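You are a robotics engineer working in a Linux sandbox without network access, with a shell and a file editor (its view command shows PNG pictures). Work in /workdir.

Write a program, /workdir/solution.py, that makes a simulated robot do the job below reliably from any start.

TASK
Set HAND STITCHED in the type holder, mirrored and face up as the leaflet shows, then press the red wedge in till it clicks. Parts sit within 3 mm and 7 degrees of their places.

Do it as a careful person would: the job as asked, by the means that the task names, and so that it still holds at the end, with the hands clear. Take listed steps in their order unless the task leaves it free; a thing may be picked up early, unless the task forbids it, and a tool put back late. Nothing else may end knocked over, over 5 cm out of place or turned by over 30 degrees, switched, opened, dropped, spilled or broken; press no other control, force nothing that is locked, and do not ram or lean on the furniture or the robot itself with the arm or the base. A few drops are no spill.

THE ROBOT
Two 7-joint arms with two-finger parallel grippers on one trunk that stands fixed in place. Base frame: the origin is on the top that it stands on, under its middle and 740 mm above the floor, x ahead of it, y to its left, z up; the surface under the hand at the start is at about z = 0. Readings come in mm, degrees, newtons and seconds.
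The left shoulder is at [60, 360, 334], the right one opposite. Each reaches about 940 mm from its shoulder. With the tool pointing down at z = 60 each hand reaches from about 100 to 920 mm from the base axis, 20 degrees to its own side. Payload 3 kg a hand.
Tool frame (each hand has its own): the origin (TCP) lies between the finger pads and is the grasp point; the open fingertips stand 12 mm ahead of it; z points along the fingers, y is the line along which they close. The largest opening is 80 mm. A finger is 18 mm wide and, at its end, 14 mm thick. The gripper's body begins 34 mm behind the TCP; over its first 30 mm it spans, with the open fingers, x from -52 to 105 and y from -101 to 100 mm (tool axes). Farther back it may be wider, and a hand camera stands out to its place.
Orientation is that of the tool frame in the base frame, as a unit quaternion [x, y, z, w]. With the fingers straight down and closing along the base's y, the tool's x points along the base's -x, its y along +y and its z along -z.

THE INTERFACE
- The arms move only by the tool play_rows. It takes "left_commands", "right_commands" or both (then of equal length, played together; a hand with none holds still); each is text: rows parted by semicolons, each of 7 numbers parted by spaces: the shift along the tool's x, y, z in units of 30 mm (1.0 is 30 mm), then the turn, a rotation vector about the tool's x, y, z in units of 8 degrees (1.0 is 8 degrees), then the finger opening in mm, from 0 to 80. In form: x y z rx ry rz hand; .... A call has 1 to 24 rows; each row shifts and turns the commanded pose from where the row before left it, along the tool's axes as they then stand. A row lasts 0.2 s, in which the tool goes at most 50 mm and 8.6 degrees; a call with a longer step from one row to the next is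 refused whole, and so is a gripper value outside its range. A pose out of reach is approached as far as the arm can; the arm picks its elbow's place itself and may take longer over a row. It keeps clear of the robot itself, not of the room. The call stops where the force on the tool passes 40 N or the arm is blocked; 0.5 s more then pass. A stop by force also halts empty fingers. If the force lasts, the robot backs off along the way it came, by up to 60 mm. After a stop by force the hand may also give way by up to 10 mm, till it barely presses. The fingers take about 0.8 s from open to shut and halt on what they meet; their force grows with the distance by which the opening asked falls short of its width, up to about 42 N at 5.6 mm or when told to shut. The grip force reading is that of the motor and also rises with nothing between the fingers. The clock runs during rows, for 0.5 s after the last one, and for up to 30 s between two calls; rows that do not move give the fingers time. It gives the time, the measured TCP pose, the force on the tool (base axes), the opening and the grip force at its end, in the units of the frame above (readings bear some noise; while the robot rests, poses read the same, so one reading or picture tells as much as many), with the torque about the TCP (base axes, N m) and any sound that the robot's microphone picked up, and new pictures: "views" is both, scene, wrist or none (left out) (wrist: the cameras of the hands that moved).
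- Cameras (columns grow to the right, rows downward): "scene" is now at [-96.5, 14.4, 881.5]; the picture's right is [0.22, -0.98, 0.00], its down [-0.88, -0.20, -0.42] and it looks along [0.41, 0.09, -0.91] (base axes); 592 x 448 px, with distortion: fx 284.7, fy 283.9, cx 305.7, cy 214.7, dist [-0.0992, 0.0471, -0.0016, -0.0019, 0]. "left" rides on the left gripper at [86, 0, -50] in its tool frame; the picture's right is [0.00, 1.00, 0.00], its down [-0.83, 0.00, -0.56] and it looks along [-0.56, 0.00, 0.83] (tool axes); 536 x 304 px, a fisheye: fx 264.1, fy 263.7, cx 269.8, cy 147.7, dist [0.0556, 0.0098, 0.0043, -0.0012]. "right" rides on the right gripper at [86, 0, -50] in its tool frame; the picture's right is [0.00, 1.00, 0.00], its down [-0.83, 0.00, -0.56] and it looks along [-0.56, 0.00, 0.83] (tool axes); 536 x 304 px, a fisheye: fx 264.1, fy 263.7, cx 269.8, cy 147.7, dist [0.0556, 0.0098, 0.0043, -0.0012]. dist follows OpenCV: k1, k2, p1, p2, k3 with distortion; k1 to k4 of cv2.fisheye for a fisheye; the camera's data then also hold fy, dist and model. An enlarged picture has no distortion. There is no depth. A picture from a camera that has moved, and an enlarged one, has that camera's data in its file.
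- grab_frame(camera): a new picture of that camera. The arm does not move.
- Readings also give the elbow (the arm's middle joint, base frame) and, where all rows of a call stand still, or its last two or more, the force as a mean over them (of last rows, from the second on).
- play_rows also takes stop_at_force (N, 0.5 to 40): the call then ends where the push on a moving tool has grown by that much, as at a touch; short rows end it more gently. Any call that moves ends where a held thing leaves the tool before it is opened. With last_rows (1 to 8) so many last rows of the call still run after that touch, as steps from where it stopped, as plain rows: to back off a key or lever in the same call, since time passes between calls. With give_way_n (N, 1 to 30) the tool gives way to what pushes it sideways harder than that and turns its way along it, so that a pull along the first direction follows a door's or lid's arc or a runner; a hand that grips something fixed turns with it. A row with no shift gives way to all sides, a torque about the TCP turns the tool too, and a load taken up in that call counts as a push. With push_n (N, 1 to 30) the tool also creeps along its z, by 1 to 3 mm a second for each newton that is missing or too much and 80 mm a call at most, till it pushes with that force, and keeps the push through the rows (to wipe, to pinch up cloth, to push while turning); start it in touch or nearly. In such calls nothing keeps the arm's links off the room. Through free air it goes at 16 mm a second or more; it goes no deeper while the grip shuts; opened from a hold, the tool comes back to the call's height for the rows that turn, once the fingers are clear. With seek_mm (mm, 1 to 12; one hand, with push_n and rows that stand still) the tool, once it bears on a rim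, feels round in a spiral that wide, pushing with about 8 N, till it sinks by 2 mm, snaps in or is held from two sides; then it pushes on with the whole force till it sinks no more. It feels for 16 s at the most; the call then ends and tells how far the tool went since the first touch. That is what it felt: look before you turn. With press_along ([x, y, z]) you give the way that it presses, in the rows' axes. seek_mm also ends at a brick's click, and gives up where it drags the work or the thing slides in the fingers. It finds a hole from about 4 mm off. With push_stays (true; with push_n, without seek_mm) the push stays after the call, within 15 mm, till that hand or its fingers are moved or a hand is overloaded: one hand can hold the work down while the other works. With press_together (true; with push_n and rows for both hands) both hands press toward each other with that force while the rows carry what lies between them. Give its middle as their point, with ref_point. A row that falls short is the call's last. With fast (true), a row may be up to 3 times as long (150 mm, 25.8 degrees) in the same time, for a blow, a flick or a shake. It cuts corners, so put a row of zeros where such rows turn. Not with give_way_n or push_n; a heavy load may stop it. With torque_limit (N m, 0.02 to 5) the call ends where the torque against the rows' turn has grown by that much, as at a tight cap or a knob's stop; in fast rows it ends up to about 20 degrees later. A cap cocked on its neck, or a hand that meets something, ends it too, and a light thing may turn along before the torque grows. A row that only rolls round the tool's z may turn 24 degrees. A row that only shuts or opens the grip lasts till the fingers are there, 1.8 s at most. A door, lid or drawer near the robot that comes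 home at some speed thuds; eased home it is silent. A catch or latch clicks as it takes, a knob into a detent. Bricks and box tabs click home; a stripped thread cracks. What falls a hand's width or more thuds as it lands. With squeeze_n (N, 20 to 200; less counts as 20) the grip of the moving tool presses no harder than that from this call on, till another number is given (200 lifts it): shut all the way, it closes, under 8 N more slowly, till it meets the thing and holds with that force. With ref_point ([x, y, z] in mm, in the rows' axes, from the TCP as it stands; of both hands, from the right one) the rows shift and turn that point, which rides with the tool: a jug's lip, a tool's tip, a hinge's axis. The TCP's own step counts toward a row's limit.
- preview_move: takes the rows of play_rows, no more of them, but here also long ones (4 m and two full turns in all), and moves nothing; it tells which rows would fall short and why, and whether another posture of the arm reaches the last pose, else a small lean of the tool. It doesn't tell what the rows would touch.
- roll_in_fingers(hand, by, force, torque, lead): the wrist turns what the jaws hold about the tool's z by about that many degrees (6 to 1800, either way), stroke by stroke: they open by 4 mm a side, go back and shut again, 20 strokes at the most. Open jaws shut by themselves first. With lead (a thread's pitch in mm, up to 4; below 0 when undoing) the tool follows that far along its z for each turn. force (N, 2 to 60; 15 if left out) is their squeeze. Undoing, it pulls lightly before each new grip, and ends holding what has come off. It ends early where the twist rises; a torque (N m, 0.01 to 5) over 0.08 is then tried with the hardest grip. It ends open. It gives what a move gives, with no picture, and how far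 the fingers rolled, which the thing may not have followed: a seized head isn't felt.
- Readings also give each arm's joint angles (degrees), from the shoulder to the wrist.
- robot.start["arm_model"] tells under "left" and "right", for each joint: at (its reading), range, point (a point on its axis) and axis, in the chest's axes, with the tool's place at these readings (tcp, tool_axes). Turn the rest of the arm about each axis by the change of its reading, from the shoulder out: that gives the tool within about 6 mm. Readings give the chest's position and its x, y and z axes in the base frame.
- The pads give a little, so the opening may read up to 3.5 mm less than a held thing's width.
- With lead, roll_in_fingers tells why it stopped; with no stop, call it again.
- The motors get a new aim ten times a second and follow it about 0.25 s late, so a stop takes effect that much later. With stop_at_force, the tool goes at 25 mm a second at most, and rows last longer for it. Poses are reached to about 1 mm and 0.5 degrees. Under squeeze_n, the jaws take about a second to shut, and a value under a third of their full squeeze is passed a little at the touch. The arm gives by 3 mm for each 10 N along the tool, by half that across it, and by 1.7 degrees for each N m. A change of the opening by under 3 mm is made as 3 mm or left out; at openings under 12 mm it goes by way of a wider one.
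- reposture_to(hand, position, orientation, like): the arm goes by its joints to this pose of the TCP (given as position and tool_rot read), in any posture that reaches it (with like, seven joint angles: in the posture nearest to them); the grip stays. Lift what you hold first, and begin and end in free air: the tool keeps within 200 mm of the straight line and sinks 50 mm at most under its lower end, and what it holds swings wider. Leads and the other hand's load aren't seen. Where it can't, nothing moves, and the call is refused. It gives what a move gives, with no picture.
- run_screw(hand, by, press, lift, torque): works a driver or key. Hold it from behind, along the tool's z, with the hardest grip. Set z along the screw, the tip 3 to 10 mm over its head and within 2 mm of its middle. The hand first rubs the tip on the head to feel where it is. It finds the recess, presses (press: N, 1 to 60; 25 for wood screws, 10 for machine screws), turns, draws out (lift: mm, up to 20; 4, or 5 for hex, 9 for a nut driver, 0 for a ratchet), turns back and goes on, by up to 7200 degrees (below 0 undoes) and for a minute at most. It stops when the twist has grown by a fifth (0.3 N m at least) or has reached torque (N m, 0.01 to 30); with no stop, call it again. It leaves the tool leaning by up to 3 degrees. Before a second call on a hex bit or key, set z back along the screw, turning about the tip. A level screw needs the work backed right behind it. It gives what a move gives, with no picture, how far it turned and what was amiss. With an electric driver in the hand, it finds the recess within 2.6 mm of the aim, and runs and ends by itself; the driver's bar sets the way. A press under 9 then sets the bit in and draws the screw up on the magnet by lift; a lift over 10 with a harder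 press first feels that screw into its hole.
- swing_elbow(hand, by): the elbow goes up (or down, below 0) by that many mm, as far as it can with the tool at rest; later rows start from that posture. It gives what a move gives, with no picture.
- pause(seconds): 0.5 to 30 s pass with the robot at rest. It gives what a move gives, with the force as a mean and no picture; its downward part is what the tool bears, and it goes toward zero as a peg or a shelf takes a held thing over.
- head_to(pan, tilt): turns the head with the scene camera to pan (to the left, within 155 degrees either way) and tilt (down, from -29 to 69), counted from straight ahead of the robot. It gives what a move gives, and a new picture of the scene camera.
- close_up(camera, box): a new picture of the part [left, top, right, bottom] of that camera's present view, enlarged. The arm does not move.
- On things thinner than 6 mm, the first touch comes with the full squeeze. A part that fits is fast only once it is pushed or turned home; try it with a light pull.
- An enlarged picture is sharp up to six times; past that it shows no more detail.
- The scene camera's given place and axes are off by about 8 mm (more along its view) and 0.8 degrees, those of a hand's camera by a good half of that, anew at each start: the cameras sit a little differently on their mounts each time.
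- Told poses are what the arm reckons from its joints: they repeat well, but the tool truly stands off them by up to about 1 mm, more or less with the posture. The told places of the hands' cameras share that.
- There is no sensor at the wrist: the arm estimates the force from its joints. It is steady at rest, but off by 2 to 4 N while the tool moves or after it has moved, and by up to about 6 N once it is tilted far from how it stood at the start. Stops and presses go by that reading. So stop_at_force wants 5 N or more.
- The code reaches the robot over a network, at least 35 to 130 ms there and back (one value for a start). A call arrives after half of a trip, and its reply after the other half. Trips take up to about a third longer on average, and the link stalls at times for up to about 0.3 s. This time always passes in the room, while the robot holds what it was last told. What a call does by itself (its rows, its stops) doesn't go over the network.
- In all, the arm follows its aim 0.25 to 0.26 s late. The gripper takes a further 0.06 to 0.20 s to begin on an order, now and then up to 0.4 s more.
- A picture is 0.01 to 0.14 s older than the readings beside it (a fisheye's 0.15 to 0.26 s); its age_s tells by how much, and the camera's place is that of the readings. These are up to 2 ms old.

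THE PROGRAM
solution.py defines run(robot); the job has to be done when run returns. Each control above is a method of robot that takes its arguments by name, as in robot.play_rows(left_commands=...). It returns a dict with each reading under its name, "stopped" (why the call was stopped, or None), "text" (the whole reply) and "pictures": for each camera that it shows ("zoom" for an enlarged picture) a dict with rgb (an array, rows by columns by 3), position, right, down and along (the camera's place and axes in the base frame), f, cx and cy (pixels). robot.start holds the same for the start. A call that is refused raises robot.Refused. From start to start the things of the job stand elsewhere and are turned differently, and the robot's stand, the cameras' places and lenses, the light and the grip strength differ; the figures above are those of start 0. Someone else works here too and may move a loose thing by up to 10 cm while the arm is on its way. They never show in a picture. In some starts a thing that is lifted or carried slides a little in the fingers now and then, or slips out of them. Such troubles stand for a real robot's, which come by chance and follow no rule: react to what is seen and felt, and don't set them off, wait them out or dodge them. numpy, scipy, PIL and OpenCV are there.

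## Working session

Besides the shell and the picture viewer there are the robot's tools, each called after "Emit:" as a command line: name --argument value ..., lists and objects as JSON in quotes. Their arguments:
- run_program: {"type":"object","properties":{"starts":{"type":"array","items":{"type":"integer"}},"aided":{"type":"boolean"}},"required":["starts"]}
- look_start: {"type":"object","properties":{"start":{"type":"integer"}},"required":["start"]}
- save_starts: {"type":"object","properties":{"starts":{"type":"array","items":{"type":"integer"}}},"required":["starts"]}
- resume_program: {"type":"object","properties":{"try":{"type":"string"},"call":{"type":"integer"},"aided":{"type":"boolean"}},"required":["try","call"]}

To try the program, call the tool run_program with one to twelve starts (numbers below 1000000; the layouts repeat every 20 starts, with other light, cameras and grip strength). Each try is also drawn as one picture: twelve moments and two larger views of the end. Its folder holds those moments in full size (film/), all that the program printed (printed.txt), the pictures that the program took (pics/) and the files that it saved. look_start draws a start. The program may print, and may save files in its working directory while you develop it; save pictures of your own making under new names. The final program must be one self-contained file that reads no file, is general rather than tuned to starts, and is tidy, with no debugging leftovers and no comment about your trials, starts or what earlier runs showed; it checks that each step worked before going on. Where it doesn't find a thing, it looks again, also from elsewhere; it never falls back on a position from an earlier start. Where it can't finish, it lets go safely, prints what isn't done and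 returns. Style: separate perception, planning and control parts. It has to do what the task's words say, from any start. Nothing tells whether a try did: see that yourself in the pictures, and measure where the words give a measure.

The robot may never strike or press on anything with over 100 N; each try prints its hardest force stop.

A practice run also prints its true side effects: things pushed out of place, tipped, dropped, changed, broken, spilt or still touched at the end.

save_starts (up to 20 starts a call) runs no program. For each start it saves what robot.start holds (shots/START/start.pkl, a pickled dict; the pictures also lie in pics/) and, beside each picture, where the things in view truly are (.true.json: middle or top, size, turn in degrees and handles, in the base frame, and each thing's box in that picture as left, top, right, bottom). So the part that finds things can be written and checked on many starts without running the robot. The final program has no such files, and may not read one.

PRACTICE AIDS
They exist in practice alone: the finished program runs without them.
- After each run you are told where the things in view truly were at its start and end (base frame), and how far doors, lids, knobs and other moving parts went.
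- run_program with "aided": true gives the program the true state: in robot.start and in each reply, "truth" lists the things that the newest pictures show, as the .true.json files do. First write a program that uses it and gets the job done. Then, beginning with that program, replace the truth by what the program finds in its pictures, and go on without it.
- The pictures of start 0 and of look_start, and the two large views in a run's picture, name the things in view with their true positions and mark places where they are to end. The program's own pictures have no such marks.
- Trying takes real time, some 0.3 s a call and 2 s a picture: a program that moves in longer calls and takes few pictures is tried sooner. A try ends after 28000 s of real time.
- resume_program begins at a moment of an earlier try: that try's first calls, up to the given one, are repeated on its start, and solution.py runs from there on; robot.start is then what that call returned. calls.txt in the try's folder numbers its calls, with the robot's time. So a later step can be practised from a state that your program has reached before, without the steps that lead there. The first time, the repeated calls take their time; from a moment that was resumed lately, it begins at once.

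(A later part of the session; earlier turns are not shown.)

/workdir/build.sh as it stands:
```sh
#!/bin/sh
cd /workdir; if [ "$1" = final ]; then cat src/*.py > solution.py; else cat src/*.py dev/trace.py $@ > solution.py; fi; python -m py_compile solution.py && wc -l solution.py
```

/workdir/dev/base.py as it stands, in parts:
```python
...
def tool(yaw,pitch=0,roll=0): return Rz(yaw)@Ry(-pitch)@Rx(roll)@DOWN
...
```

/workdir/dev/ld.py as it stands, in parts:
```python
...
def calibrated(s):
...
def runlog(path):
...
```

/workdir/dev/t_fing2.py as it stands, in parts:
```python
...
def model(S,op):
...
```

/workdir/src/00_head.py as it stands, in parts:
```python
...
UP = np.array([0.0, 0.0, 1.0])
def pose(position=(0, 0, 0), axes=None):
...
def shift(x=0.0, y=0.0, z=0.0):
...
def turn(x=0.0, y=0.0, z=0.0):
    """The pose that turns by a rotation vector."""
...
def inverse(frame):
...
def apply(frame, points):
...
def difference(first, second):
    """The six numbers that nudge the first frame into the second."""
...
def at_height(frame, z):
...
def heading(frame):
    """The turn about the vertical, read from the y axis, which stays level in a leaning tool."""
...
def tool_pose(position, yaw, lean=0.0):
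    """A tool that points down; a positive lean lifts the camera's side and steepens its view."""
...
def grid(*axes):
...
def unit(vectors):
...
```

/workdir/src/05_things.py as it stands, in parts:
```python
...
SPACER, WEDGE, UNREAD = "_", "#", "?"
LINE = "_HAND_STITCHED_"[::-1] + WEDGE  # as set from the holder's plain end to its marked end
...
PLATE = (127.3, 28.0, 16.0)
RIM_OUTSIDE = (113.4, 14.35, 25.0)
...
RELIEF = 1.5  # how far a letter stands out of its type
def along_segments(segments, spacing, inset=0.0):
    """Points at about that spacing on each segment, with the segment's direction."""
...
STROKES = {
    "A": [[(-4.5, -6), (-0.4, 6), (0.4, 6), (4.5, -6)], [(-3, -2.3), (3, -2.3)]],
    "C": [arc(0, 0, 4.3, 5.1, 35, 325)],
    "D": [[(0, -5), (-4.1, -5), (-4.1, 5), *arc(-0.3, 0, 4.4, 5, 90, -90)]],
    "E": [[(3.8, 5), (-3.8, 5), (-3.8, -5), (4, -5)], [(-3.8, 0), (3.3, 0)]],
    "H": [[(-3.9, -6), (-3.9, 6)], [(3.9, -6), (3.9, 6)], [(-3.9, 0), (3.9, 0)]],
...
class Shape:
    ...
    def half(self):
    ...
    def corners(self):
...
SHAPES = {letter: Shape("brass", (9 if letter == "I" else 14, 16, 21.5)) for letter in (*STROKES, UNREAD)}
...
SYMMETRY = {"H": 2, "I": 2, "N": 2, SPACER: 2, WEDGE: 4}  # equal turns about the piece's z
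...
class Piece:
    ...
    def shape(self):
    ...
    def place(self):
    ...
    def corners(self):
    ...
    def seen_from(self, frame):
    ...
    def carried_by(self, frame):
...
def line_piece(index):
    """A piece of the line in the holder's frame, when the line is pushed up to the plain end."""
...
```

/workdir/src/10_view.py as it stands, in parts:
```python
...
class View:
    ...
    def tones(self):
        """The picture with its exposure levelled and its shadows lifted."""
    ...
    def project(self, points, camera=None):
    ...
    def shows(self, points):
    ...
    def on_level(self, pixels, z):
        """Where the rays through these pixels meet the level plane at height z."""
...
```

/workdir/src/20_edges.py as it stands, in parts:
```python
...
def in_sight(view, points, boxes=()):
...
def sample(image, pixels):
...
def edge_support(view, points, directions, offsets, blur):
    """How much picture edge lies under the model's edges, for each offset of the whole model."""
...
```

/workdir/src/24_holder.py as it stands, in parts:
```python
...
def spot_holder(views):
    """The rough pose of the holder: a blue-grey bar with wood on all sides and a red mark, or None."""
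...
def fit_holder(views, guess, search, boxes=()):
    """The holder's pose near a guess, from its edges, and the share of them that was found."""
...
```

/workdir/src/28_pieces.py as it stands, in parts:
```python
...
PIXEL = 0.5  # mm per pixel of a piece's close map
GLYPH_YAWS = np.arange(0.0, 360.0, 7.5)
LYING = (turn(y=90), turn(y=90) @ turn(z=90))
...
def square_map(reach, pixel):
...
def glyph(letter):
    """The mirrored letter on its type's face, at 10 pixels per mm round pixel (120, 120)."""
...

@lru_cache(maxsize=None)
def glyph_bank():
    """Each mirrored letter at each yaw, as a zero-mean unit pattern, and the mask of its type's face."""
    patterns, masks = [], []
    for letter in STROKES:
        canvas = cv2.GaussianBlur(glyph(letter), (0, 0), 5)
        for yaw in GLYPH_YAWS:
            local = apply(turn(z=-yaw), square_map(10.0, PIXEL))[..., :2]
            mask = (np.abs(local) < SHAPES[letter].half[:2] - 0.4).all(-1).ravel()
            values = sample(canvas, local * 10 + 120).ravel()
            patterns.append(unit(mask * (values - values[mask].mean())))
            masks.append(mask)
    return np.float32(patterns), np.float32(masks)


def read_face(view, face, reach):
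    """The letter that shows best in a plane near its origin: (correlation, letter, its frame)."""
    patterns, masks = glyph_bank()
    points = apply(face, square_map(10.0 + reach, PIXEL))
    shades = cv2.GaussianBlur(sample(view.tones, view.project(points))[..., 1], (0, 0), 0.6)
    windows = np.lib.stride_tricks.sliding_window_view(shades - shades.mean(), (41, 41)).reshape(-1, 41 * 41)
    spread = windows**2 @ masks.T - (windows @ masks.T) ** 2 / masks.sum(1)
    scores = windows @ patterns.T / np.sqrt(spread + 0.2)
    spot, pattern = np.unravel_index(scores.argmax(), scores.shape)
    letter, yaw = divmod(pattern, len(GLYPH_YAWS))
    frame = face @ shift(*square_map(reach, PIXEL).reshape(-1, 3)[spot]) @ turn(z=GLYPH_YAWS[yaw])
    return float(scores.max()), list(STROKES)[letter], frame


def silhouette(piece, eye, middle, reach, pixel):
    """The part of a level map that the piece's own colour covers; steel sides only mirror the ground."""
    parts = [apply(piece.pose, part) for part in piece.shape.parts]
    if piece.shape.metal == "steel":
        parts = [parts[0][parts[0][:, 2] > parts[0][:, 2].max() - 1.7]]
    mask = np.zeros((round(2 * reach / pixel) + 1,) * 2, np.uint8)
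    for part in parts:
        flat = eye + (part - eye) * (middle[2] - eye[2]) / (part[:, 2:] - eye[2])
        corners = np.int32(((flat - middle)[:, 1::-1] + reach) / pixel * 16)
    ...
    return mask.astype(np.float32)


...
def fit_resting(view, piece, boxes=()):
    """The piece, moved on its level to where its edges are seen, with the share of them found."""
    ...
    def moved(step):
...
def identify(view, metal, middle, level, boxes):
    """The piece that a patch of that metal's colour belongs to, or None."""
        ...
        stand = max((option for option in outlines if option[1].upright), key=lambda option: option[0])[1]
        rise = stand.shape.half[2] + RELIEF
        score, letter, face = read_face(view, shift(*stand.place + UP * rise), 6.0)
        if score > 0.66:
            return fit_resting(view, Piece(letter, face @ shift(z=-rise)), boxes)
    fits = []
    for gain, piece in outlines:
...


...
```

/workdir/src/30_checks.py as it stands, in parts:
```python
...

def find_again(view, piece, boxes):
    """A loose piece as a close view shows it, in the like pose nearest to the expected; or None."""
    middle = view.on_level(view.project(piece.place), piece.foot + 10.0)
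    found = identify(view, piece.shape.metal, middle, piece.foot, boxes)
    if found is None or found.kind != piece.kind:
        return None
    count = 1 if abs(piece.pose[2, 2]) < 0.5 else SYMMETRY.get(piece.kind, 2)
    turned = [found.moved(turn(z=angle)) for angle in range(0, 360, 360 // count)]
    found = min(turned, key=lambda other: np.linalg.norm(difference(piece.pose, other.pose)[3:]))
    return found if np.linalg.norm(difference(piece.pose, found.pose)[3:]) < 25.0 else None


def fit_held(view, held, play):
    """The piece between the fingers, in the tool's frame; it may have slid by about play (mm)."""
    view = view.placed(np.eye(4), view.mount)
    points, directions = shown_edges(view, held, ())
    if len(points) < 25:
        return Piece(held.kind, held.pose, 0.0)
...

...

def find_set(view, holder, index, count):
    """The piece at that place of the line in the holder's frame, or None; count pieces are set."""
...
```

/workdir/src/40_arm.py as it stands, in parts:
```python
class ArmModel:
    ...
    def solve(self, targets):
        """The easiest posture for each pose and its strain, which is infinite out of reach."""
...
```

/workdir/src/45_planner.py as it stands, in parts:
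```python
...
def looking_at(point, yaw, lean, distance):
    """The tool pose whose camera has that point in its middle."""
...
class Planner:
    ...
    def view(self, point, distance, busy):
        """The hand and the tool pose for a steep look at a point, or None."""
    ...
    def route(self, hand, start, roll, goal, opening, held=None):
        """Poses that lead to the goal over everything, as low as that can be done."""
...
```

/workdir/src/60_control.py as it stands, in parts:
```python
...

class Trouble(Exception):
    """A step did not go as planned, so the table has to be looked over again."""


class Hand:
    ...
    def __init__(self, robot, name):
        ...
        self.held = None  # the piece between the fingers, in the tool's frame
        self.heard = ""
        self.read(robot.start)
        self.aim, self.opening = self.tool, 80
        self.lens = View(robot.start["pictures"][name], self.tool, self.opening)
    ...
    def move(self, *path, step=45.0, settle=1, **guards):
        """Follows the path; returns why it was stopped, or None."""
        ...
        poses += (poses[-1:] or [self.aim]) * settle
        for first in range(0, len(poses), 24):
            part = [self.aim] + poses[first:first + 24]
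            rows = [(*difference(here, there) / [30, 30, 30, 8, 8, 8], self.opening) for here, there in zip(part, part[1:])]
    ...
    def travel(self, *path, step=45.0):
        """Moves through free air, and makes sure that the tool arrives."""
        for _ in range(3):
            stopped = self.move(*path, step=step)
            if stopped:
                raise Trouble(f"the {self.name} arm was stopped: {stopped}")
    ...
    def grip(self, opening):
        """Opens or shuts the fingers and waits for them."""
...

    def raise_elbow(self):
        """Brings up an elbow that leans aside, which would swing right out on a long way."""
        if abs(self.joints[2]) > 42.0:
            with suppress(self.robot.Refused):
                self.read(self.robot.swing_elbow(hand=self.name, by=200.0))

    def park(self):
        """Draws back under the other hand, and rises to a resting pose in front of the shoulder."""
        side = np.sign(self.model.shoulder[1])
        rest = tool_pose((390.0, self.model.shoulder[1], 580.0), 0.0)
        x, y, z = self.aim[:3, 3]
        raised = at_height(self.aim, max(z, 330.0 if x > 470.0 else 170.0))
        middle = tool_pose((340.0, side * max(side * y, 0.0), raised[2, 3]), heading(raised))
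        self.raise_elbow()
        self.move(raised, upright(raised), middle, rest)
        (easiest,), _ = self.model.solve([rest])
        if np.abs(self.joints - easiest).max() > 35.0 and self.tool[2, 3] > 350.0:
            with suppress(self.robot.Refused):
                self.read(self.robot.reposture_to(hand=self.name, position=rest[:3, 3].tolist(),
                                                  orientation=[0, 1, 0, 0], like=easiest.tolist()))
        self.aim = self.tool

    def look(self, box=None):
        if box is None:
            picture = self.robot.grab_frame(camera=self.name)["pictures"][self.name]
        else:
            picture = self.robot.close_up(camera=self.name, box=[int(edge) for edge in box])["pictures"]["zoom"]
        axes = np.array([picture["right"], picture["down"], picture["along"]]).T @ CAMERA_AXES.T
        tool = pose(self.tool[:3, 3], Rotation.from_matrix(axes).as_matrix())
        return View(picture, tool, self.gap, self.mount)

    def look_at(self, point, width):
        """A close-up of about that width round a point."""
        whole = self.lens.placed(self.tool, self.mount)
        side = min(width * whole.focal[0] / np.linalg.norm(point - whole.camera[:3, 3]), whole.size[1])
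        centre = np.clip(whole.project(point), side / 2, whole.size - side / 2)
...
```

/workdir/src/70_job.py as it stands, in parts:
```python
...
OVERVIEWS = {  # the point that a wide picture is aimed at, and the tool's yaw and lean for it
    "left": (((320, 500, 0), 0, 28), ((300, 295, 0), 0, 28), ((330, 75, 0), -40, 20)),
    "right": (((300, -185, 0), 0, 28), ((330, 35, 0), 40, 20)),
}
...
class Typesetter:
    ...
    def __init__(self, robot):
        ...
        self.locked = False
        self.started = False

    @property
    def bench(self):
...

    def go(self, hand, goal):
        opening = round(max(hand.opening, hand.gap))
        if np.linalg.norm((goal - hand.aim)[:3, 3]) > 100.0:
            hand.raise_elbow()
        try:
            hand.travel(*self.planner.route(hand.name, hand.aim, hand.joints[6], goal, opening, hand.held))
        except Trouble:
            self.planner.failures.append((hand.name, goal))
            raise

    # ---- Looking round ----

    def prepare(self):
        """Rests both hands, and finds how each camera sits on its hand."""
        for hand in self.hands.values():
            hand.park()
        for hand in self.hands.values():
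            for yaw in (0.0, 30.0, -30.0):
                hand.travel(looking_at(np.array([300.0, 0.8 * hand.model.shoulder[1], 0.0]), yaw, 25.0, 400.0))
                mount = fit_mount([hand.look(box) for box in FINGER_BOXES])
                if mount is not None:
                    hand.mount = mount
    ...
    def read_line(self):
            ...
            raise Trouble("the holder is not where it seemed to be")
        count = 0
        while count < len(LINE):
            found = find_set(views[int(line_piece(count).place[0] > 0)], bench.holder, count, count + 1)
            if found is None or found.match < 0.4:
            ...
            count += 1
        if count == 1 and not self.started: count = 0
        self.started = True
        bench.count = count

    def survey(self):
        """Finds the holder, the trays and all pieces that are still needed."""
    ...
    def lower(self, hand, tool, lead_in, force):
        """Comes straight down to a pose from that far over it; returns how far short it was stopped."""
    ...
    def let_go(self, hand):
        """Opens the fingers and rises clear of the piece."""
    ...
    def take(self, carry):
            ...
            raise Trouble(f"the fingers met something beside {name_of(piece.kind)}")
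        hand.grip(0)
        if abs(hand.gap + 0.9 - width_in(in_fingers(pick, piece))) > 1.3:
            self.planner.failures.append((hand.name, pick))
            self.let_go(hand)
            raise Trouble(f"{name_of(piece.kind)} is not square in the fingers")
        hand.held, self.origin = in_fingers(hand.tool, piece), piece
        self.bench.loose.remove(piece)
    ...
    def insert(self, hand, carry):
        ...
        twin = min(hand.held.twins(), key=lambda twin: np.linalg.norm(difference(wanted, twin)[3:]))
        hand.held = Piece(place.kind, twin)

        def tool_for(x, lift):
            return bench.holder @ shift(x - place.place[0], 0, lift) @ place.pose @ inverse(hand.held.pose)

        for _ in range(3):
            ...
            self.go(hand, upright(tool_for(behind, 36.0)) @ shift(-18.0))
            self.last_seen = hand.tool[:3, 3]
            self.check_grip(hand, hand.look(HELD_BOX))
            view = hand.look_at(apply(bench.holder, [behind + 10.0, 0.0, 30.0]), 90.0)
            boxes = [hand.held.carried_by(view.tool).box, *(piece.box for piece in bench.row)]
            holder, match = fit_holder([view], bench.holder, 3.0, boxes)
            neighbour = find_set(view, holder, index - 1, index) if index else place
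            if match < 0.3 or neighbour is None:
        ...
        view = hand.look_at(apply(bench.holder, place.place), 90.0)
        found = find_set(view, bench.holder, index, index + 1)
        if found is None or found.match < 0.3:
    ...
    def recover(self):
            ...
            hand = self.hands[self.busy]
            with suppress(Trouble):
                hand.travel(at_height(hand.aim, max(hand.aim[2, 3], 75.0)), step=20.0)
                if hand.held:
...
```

View /workdir/v.png

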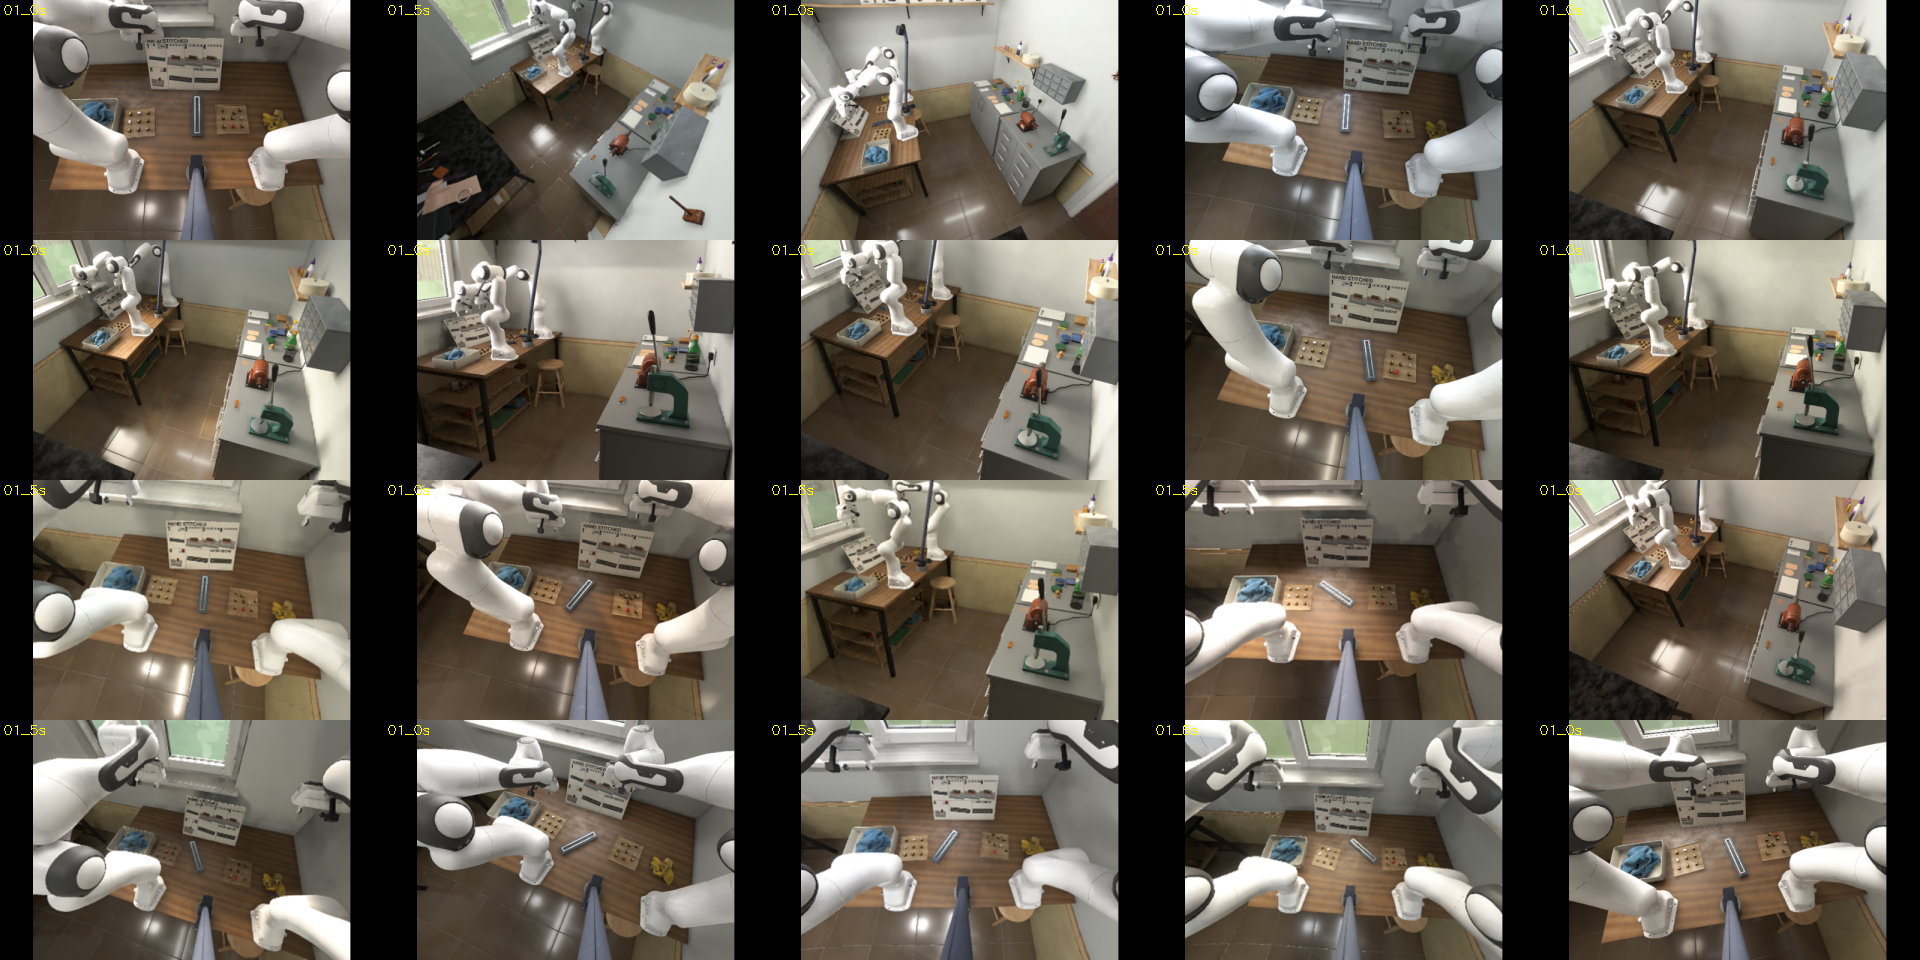

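```bash
cd /workdir && cat >> dev/sub.py <<'E'
def sub(p,a,b):
    p='/workdir/src/'+p; s=open(p).read(); assert s.count(a)==1,(p,a,s.count(a)); open(p,'w').write(s.replace(a,b))
def between(p,a,b,new):
    p='/workdir/src/'+p; s=open(p).read(); assert s.count(a)==1,(p,a,s.count(a)); i=s.index(a); j=s.index(b,i+1) if b else len(s); open(p,'w').write(s[:i]+new+s[j:])
E
python - <<'E'
exec(open('/workdir/dev/sub.py').read())
between('28_pieces.py','@lru_cache(maxsize=None)\ndef glyph_bank','def silhouette','''@lru_cache(maxsize=None)
def glyph_bank(letters, yaws):
    """Each mirrored letter at each yaw, as a zero-mean unit pattern, and the mask of its type's face."""
    patterns, masks = [], []
    for letter in letters:
        canvas = cv2.GaussianBlur(glyph(letter), (0, 0), 5)
        for yaw in yaws:
            local = apply(turn(z=-yaw), square_map(10.0, PIXEL))[..., :2]
            mask = (np.abs(local) < SHAPES[letter].half[:2] - 0.4).all(-1).ravel()
            values = sample(canvas, local * 10 + 120).ravel()
            patterns.append(unit(mask * (values - values[mask].mean())))
            masks.append(mask)
    return np.float32(patterns), np.float32(masks)


def read_face(view, piece, reach, letters, yaws):
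    """The type whose letter shows best near a standing piece, with the correlation as its match."""
    patterns, masks = glyph_bank(letters, yaws)
    points = apply(piece.pose, square_map(10.0 + reach, PIXEL) + UP * (piece.shape.half[2] + 0.7 * RELIEF))
    shades = cv2.GaussianBlur(sample(view.tones, view.project(points))[..., 1], (0, 0), 0.6)
    windows = np.lib.stride_tricks.sliding_window_view(shades - shades.mean(), (41, 41)).reshape(-1, 41 * 41)
    spread = windows**2 @ masks.T - (windows @ masks.T) ** 2 / masks.sum(1)
    scores = windows @ patterns.T / np.sqrt(spread + 0.2)
    spot, pattern = np.unravel_index(scores.argmax(), scores.shape)
    letter, yaw = divmod(pattern, len(yaws))
    step = shift(*square_map(reach, PIXEL).reshape(-1, 3)[spot]) @ turn(z=yaws[yaw])
    return Piece(letters[letter], piece.pose @ step, float(scores.max()))


''')
sub('28_pieces.py','GLYPH_YAWS = np.arange(0.0, 360.0, 7.5)','GLYPH_YAWS = tuple(np.arange(0.0, 360.0, 7.5))')
sub('28_pieces.py','''        rise = stand.shape.half[2] + RELIEF
        score, letter, face = read_face(view, shift(*stand.place + UP * rise), 6.0)
        if score > 0.66:
            return fit_resting(view, Piece(letter, face @ shift(z=-rise)), boxes)
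''','''        read = read_face(view, stand, 6.0, "".join(STROKES), GLYPH_YAWS)
        if read.match > 0.66:
            return fit_resting(view, read, boxes)
''')
between('30_checks.py','def find_again','def fit_held','''def find_again(view, piece, boxes):
    """A loose piece as a close view shows it, in the like pose nearest to the expected; or None."""
    if piece.kind in STROKES and piece.upright:
        read = read_face(view, piece, 6.0, piece.kind, (-7.5, 0.0, 7.5))
        found = fit_resting(view, read, boxes)
        return found if read.match > 0.55 and found.match > 0.5 else None
    middle = view.on_level(view.project(piece.place), piece.foot + 10.0)
    found = identify(view, piece.shape.metal, middle, piece.foot, boxes)
    if found is None or found.kind != piece.kind:
        return None
    count = 1 if abs(piece.pose[2, 2]) < 0.5 else SYMMETRY.get(piece.kind, 2)
    turned = [found.moved(turn(z=angle)) for angle in range(0, 360, 360 // count)]
    found = min(turned, key=lambda other: np.linalg.norm(difference(piece.pose, other.pose)[3:]))
    return found if np.linalg.norm(difference(piece.pose, found.pose)[3:]) < 25.0 else None


''')
between('30_checks.py','def find_set',None,'''def top_tone(view, holder, piece):
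    """Whether a piece's top looks like the holder's plate (0) or like its steel rim (1) beside it."""
    xs = piece.place[0] + np.linspace(-3.5, 3.5, 7)
    top, plate, rim = (sample(view.hues, view.project(apply(holder, grid(xs, ys, [z]).reshape(-1, 3))))
                       for ys, z in ((np.linspace(-5, 5, 7), piece.corners[:, 2].max()),
                                     ((-24, -22, 22, 24), PLATE[2]), ((-12.5, -11.5, 11.5, 12.5), RIM_OUTSIDE[2])))
    return top, plate, rim


def find_set(view, holder, index):
    """The piece at that place of the line, in the holder's frame, or None."""
    nominal = line_piece(index)
    piece = nominal.carried_by(holder)
    if piece.shape.metal == "brass":
        found = read_face(view, piece, 5.0, piece.kind, (0.0,)).seen_from(holder)
        return found if found.match > 0.55 and abs(found.place[1]) < 2.0 else None
    x, y, z = piece.shape.half
    points, directions = along_segments([[(end, -y, z), (end, y, z)] for end in (-x, x)], 1.0, 1.0)
    steps = np.arange(-4.0, 6.1, 0.25)
    support = edge_support(view, apply(piece.pose, points), directions @ holder[:3, :3].T,
                           np.outer(steps, holder[:3, 0]), 0.3)
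    return Piece(piece.kind, nominal.pose @ shift(steps[support.argmax()]), support.max() / len(points))


''')
sub('70_job.py','bench.holder, count, count + 1)','bench.holder, count)')
sub('70_job.py','index - 1, index) if','index - 1) if')
sub('70_job.py','bench.holder, index, index + 1)','bench.holder, index)')
E
cat > /tmp/a.py <<'E'
exec(open('/workdir/dev/ld.py').read())
for run in ('017_start14','017_start0'):
  L,V=runlog(run)
  for n,a,r in L:
    if n=='find_set':
        r2=find_set(*a[:3]); k=LINE[a[2]]
        f=lambda r: None if r is None else f'{r.place[0]-line_piece(a[2]).place[0]:.1f} {r.match:.2f}'
        ex=''
        if k=='_': ex=[np.median(x,0) for x in top_tone(a[0],a[1],r2)]
        elif r2 is None: ex=read_face(a[0],line_piece(a[2]).carried_by(a[1]),5.,k,(0.,)).match
        if k=='_' or r is None or r2 is None or r2.match<.8: print(a[0].n,a[2],k,f(r),'|',f(r2),ex)
    if n=='find_again' and a[1].kind in STROKES:
        r2=find_again(*a); print('  again',a[0].n,a[1].kind,round(read_face(a[0],a[1],6.,a[1].kind,(-7.5,0.,7.5)).match,2),np.abs(difference(r.pose,r2.pose)).max().round(2),round(r2.match,2))
E
python /tmp/a.py
```

```text
9 0 _ -0.8 0.57 | -0.8 0.92 [array([-0.07,  0.04,  4.29], dtype=float32), array([-0.07,  0.04,  4.76], dtype=float32), array([ 0.  , -0.01,  5.47], dtype=float32)]
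9 1 D None | None 0.45123639702796936
16 0 _ -0.5 0.71 | -0.5 0.91 [array([-0.01, -0.01,  5.45], dtype=float32), array([-0.06,  0.03,  4.63], dtype=float32), array([-0.01, -0.02,  5.27], dtype=float32)]
  again 17 D 0.76 0.15 0.84
19 0 _ -1.0 0.61 | -1.0 0.67 [array([ 0.  , -0.06,  4.7 ], dtype=float32), array([-0.06,  0.02,  4.43], dtype=float32), array([-0.  , -0.03,  5.03], dtype=float32)]
20 1 D None | -1.0 0.73 
26 0 _ 0.0 0.65 | -0.2 0.86 [array([ 0.01, -0.01,  5.51], dtype=float32), array([-0.06,  0.04,  4.74], dtype=float32), array([ 0.  , -0.01,  5.46], dtype=float32)]
26 2 E None | None 0.17468306422233582
  again 30 E 0.91 0.0 0.84
  again 34 H 0.88 0.03 0.81
  again 38 C 0.81 0.01 0.82
  again 42 T 0.89 0.04 0.85
  again 46 I 0.89 0.14 0.87
  again 50 T 0.9 0.01 0.88
  again 54 S 0.91 0.0 0.78
61 9 _ -1.0 0.81 | -1.0 0.93 [array([-0.01, -0.01,  5.42], dtype=float32), array([-0.06,  0.03,  4.61], dtype=float32), array([ 0.01, -0.02,  5.29], dtype=float32)]
  again 62 D 0.89 0.0 0.83
64 9 _ -1.8 0.82 | -1.8 0.88 [array([-0.  , -0.07,  4.53], dtype=float32), array([-0.06,  0.03,  4.46], dtype=float32), array([ 0.  , -0.03,  5.12], dtype=float32)]
65 10 D None | -2.0 0.67 
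71 0 _ -1.0 0.72 | -1.2 0.96 [array([ 0.01, -0.01,  5.51], dtype=float32), array([-0.07,  0.03,  4.75], dtype=float32), array([ 0.  , -0.01,  5.47], dtype=float32)]
72 9 _ -0.8 0.90 | -0.8 0.97 [array([-0.01, -0.03,  5.3 ], dtype=float32), array([-0.08,  0.05,  4.45], dtype=float32), array([-0.01, -0.02,  5.05], dtype=float32)]
72 11 N None | None 0.4406413435935974
  again 75 N 0.8 0.02 0.83
77 10 D None | -0.5 0.63 
9 0 _ 4.0 0.52 | -0.8 0.74 [array([-0.02,  0.05,  4.52], dtype=float32), array([-0.05,  0.07,  4.72], dtype=float32), array([0.  , 0.  , 5.55], dtype=float32)]
9 1 D None | None 0.3935883641242981
16 0 _ -0.5 0.73 | -0.5 0.87 [array([ 0.01, -0.05,  5.18], dtype=float32), array([-0.06,  0.04,  4.63], dtype=float32), array([ 0.02, -0.04,  5.32], dtype=float32)]
  again 17 D 0.9 0.0 0.85
19 0 _ -1.0 0.61 | -1.0 0.61 [array([ 0.02, -0.02,  4.67], dtype=float32), array([-0.06,  0.09,  4.65], dtype=float32), array([ 0.02, -0.01,  5.06], dtype=float32)]
  again 21 E 0.93 0.0 0.83
23 1 D -0.5 0.73 | -0.5 0.73 
  again 25 H 0.89 0.01 0.83
  again 29 C 0.86 0.03 0.77
31 3 H None | 0.0 0.70 
37 0 _ 1.2 0.71 | 1.2 0.87 [array([0.01, 0.01, 5.42], dtype=float32), array([-0.04,  0.07,  4.6 ], dtype=float32), array([0.02, 0.02, 5.5 ], dtype=float32)]
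37 4 C None | None 0.24621598422527313
  again 41 C 0.88 0.01 0.78
43 3 H None | 1.5 0.68 
49 0 _ 0.8 0.70 | 0.5 0.81 [array([0.01, 0.01, 5.51], dtype=float32), array([-0.04,  0.07,  4.7 ], dtype=float32), array([-0.  ,  0.  ,  5.56], dtype=float32)]
49 4 C None | None 0.24179698526859283
  again 53 C 0.86 0.01 0.78
```

```bash
cd /workdir && python - <<'E'
exec(open('/workdir/dev/sub.py').read())
sub('28_pieces.py','''    shades = cv2.GaussianBlur(sample(view.tones, view.project(points))[..., 1], (0, 0), 0.6)
''','''    tones = cv2.GaussianBlur(sample(view.tones, view.project(points)), (0, 0), 0.6)
    shades = tones[..., 1] * np.clip((1.0 - tones[..., 2] / tones[..., 0]) / 0.12, 0.4, 1.0)  # steel is dimmed
''')
between('30_checks.py','def top_tone','def find_set','''def rim_likeness(view, holder, piece):
    """Whether the place of a piece's top looks like the holder's blue plate (0) or its steel rim (1)."""
    looks = []
    for ys, z in ((range(-5, 6, 2), piece.corners[:, 2].max()), ((-24, -22, 22, 24), PLATE[2]), ((-12, 12), RIM_OUTSIDE[2])):
        points = grid(piece.place[0] + np.linspace(-3.5, 3.5, 8), ys, [z]).reshape(-1, 3)
        red, blue, light = sample(view.hues, view.project(apply(holder, points))).T
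        looks.append([np.median(red - blue), np.median(light)])
    top, plate, rim = np.array(looks)
    return np.clip((top - plate) / np.maximum(rim - plate, [0.06, 0.4]), -0.5, 1.3).mean()


''')
sub('30_checks.py','''    return Piece(piece.kind, nominal.pose @ shift(steps[support.argmax()]), support.max() / len(points))
''','''    found = Piece(piece.kind, nominal.pose @ shift(steps[support.argmax()]), support.max() / len(points))
    if piece.kind == SPACER:
        shown = rim_likeness(view, holder, found) > 0.4
    else:
        knob = apply(holder @ found.pose, square_map(3.0, 1.0) + UP * piece.shape.corners[:, 2].max())
        shown = np.median(sample(view.hues, view.project(knob))[..., 0]) > 0.4
    return found if shown else None
''')
E
cat > /tmp/a.py <<'E'
exec(open('/workdir/dev/ld.py').read())
for run in ('017_start14','017_start0'):
  L,V=runlog(run)
  for n,a,r in L:
    if n=='find_set':
        r2=find_set(*a[:3]); k=LINE[a[2]]
        f=lambda r: None if r is None else f'{r.place[0]-line_piece(a[2]).place[0]:.1f} {r.match:.2f}'
        ex=''
        if k=='_': ex=rim_likeness(a[0],a[1],r2 or line_piece(a[2]))
        elif r2 is None: ex=read_face(a[0],line_piece(a[2]).carried_by(a[1]),5.,k,(0.,)).match
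        if k=='_' or r is None or r2 is None or r2.match<.8: print(a[0].n,a[2],k,f(r),'|',f(r2),ex)
    if n=='fit_holder' and len(a[0])==1:
        v=a[0][0]; print('   hover empties',v.n,[round(rim_likeness(v,r[0],line_piece(i)),2) for i in (0,9,14) if v.shows(apply(r[0],line_piece(i).place))])
for s in range(20,40):
    L,T=calibrated(s); t=[x for x in T if x['name']=='type holder'][0] if isinstance(T,list) else None
    vs=[v for tg,h,v in L if tg=='holder']
    H=spot_holder([v for tg,h,v in L if tg in('wide','mid')]); out=[]
    for v in vs:
        H2,m=fit_holder([v],H,8.)
        out+=[max(rim_likeness(v,H2,line_piece(i).moved(shift(d))) for d in (-4,0,3,6)) for i in (0,9,14) if in_sight(v,apply(H2,line_piece(i).place)[None])[0]]
    print(s,np.round(out,2))
E
python /tmp/a.py
```

```text
9 0 _ -0.8 0.57 | None -0.3376280208010841
9 1 D None | None 0.41028204560279846
   hover empties 15 [np.float64(0.53)]
16 0 _ -0.5 0.71 | -0.5 0.91 1.107559971062585
   hover empties 19 [np.float64(0.88)]
19 0 _ -1.0 0.61 | -1.0 0.67 0.8726870536677213
20 1 D None | -1.0 0.91 
26 0 _ 0.0 0.65 | -0.2 0.86 1.0525079713552121
26 2 E None | None -0.07437437027692795
   hover empties 32 [np.float64(1.04)]
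   hover empties 36 [np.float64(1.19)]
   hover empties 40 [np.float64(0.4)]
   hover empties 44 [np.float64(0.4)]
   hover empties 48 [np.float64(0.4)]
   hover empties 52 [np.float64(0.4)]
   hover empties 56 [np.float64(-0.06), np.float64(-0.27)]
   hover empties 60 [np.float64(0.4)]
61 9 _ -1.0 0.81 | -1.0 0.93 0.9920311960817374
   hover empties 64 [np.float64(0.75)]
64 9 _ -1.8 0.82 | -1.8 0.88 0.7050888515309728
65 10 D None | -2.5 0.91 
71 0 _ -1.0 0.72 | -1.2 0.96 1.0544885365470797
72 9 _ -0.8 0.90 | -0.8 0.97 1.1514400093861847
72 11 N None | None 0.3828963339328766
   hover empties 77 [np.float64(0.87), np.float64(-0.11)]
77 10 D None | -1.0 0.86 
9 0 _ 4.0 0.52 | None -0.03416776192740173
9 1 D None | None 0.34062597155570984
   hover empties 15 [np.float64(0.29)]
16 0 _ -0.5 0.73 | -0.5 0.87 0.9066461020228065
   hover empties 19 [np.float64(0.58)]
19 0 _ -1.0 0.61 | -1.0 0.61 0.5702552383276778
   hover empties 23 [np.float64(0.58)]
   hover empties 27 [np.float64(0.99)]
   hover empties 31 [np.float64(1.04)]
31 3 H None | 0.0 0.85 
37 0 _ 1.2 0.71 | 1.2 0.87 1.0006054282810917
37 4 C None | None 0.22046683728694916
   hover empties 43 [np.float64(1.3)]
43 3 H None | 1.5 0.84 
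49 0 _ 0.8 0.70 | 0.5 0.81 1.005293928580132
49 4 C None | None 0.21525485813617706
20 [ 0.26 -0.2  -0.16  0.04 -0.03  0.12]
21 [ 0.79 -0.06  0.01  0.67 -0.28 -0.22]
22 [ 0.83 -0.09 -0.01  0.78 -0.21 -0.1 ]
23 [-0.07 -0.02  0.03 -0.01 -0.11  0.  ]
24 [ 0.79 -0.04  0.01  0.29 -0.25 -0.17]
25 [ 0.35 -0.15 -0.15  0.39 -0.2  -0.19]
26 [-0.01 -0.19 -0.14  0.7  -0.06  0.  ]
27 [ 0.83 -0.14 -0.01  0.88 -0.23 -0.2 ]
28 [ 0.82 -0.25 -0.21  0.6  -0.08  0.08]
29 [ 0.29 -0.17 -0.13  0.11  0.15  0.01]
30 [ 0.81 -0.2  -0.06  0.59 -0.12  0.15]
31 [ 0.84 -0.13 -0.01  0.54 -0.17 -0.22]
32 [-0.16 -0.19 -0.19  0.09 -0.04  0.05]
33 [ 0.24 -0.05 -0.05 -0.14 -0.03  0.07]
34 [-0.12 -0.18 -0.17  0.68 -0.16 -0.04]
35 [-0.15 -0.06  0.08 -0.2  -0.16 -0.07]
36 [-0.08  0.02  0.92 -0.21 -0.14]
37 [ 0.25 -0.17  0.03  0.77 -0.2  -0.1 ]
38 [ 0.62 -0.11 -0.06  0.21 -0.15 -0.21]
39 [ 0.59 -0.17 -0.12  0.6  -0.11 -0.09]
```

```bash
cd /workdir && python - <<'E'
exec(open('/workdir/dev/sub.py').read())
sub('30_checks.py','np.linspace(-3.5, 3.5, 8)','np.linspace(-1.0, 3.5, 6)')
sub('30_checks.py','steps = np.arange(-4.0, 6.1, 0.25)','steps = np.arange(-4.0 if index else -2.0, 6.1, 0.25)')
E
sed -i 's/for d in (-4,0,3,6)/for d in (-2,0,3,6)/; s/k==._. or r is None or r2 is None or r2.match<.8/k=="_"/' /tmp/a.py; python /tmp/a.py | grep -v hover
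```

```text
9 0 _ -0.8 0.57 | None -0.4477202538428783
16 0 _ -0.5 0.71 | -0.5 0.91 1.1097823780051725
19 0 _ -1.0 0.61 | -1.0 0.67 0.8863397892820843
26 0 _ 0.0 0.65 | -0.2 0.86 1.061226858867534
61 9 _ -1.0 0.81 | -1.0 0.93 1.0027527453618732
64 9 _ -1.8 0.82 | -1.8 0.88 0.7583934980483672
71 0 _ -1.0 0.72 | -1.2 0.96 1.0530380289009051
72 9 _ -0.8 0.90 | -0.8 0.97 1.1616336656326185
9 0 _ 4.0 0.52 | None -0.23109439783269708
16 0 _ -0.5 0.73 | -0.5 0.87 0.9036862088390614
19 0 _ -1.0 0.61 | -1.0 0.61 0.5911118798351831
37 0 _ 1.2 0.71 | 1.2 0.87 1.003362941862195
49 0 _ 0.8 0.70 | 0.5 0.81 1.0086095389645002
20 [-0.23 -0.2  -0.15 -0.05 -0.05  0.14]
21 [ 0.82 -0.08  0.03 -0.01 -0.28 -0.21]
22 [-0.04 -0.12 -0.   -0.03 -0.22 -0.11]
23 [-0.16 -0.03  0.03 -0.2  -0.12  0.  ]
24 [ 0.11 -0.06  0.03 -0.14 -0.24 -0.17]
25 [-0.25 -0.18 -0.14  0.45 -0.2  -0.17]
26 [-0.1  -0.21 -0.14  0.21 -0.07  0.  ]
27 [ 0.87 -0.15  0.03  0.52 -0.24 -0.2 ]
28 [-0.04 -0.27 -0.21 -0.1  -0.07  0.09]
29 [ 0.34 -0.23 -0.11  0.2   0.14  0.  ]
30 [ 0.44 -0.22 -0.03  0.27 -0.13  0.14]
31 [ 0.57 -0.13  0.02 -0.19 -0.18 -0.22]
32 [-0.19 -0.18 -0.2   0.1  -0.03  0.06]
33 [-0.15 -0.06 -0.04 -0.14 -0.02  0.04]
34 [-0.14 -0.16 -0.17 -0.09 -0.13 -0.04]
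35 [-0.23 -0.08  0.1  -0.22 -0.16 -0.07]
36 [-0.07  0.03  0.99 -0.21 -0.13]
37 [ 0.04 -0.19  0.03  0.19 -0.21 -0.12]
38 [ 0.06 -0.08 -0.06 -0.15 -0.17 -0.2 ]
39 [-0.06 -0.17 -0.12  0.12 -0.14 -0.09]
```

```bash
cd /workdir && python - <<'E'
exec(open('/workdir/dev/sub.py').read())
between('60_control.py','    def raise_elbow','    def look(','''    def raise_elbow(self):
        """Brings up an elbow that has drifted aside, as it might swing right out on a long way."""
        if abs(self.joints[2]) > 40.0:
            with suppress(self.robot.Refused):
                self.read(self.robot.swing_elbow(hand=self.name, by=200.0))

    def swing_to(self, goal):
        """Goes by the joints to a high pose, in its easiest posture; returns whether that was possible."""
        (easiest,), _ = self.model.solve([goal])
        try:
            reply = self.robot.reposture_to(hand=self.name, position=goal[:3, 3].tolist(), like=easiest.tolist(),
                                            orientation=Rotation.from_matrix(goal[:3, :3]).as_quat().tolist())
        except self.robot.Refused:
            return False
        self.read(reply)
        arrived = np.abs(difference(goal, self.tool)).max() < 5.0
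        self.aim, self.parked = goal if arrived else self.tool, False
        return arrived

    def park(self):
        """Rises to a resting pose in front of the shoulder, out of the other arm's way."""
        if self.parked:
            return
        x, y, z = self.aim[:3, 3]
        raised = at_height(self.aim, max(z, 330.0 if x > 470.0 else LOFT))
        if raised[2, 3] > z:
            self.move(raised)
        rest = tool_pose((390.0, self.model.shoulder[1], 560.0), 0.0)
        if not self.swing_to(rest):
            self.move(tool_pose((380.0, 0.0, raised[2, 3]), heading(raised)))
            if not self.swing_to(rest):
                raise Trouble(f"the {self.name} arm cannot get back to its rest")
        self.parked = True

''')
sub('60_control.py','''        self.heard = ""
''','''        self.heard = ""
        self.parked = False
''')
sub('60_control.py','''        for first in range(0, len(poses), 24):
''','''        self.parked = False
        for first in range(0, len(poses), 24):
''')
sub('60_control.py','''

class Trouble(''','''
LOFT = 200.0  # from this height up, the arms go by their joints


class Trouble(''')
between('70_job.py','    def go(','    # ---- Looking','''    def go(self, hand, goal):
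        """Brings a hand to a pose over everything; long ways to or from high poses lead by its rest."""
        if np.linalg.norm((goal - hand.aim)[:3, 3]) > 100.0:
            if max(goal[2, 3], hand.aim[2, 3]) > 170.0 and not hand.held:
                hand.park()
                hand.swing_to(at_height(goal, max(goal[2, 3], LOFT)))
            else:
                hand.raise_elbow()
        opening = round(max(hand.opening, hand.gap))
        try:
            hand.travel(*self.planner.route(hand.name, hand.aim, hand.joints[6], goal, opening, hand.held))
        except Trouble:
            self.planner.failures.append((hand.name, goal))
            raise

''')
sub('70_job.py','''            hand.park()
            for point, yaw, lean in OVERVIEWS[name]:
                hand.travel(looking_at(point + offset, yaw, lean, 400.0))
''','''            hand.park()
            for point, yaw, lean in OVERVIEWS[name]:
                goal = looking_at(point + offset, yaw, lean, 400.0)
                hand.swing_to(goal)
                hand.travel(goal)
''')
sub('70_job.py','''        count = 0
        while count < len(LINE):
''','''        count = 0
        while count < self.released:
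''')
sub('70_job.py','''        if count == 1 and not self.started: count = 0
        self.started = True
''','')
sub('70_job.py','''        self.started = False
''','''        self.released = 0  # at how many places of the line a piece has been let go
''')
sub('70_job.py','''        self.let_go(hand)
        view = hand.look_at(apply(bench.holder, place.place), 90.0)
''','''        self.released = max(self.released, index + 1)
        self.let_go(hand)
        view = hand.look_at(apply(bench.holder, place.place), 90.0)
''')
sub('70_job.py','''        hand.held = Piece(place.kind, twin)

        def tool_for(x, lift):
            return bench.holder @ shift(x - place.place[0], 0, lift) @ place.pose @ inverse(hand.held.pose)
''','''        flip = inverse(twin) @ hand.held.pose

        def tool_for(x, lift):
            return bench.holder @ shift(x - place.place[0], 0, lift) @ place.pose @ flip @ inverse(hand.held.pose)
''')
sub('70_job.py','''        for _ in range(3):
            try:
                self.survey()''','''        for _ in range(5):
            try:
                self.survey()''')
sub('70_job.py','''            with suppress(Trouble):
                hand.travel(at_height''','''            self.last_seen = hand.tool[:3, 3]
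            with suppress(Trouble):
                hand.travel(at_height''')
sub('70_job.py','''        hand.grip(0)
        self.lower(hand, shift(z=1.0) @ seated, 15.0, 6.0)
''','''        hand.grip(0)
        hand.heard = ""
        self.lower(hand, shift(z=1.0) @ seated, 15.0, 6.0)
''')
E
./build.sh
```

```text
1851 solution.py
```

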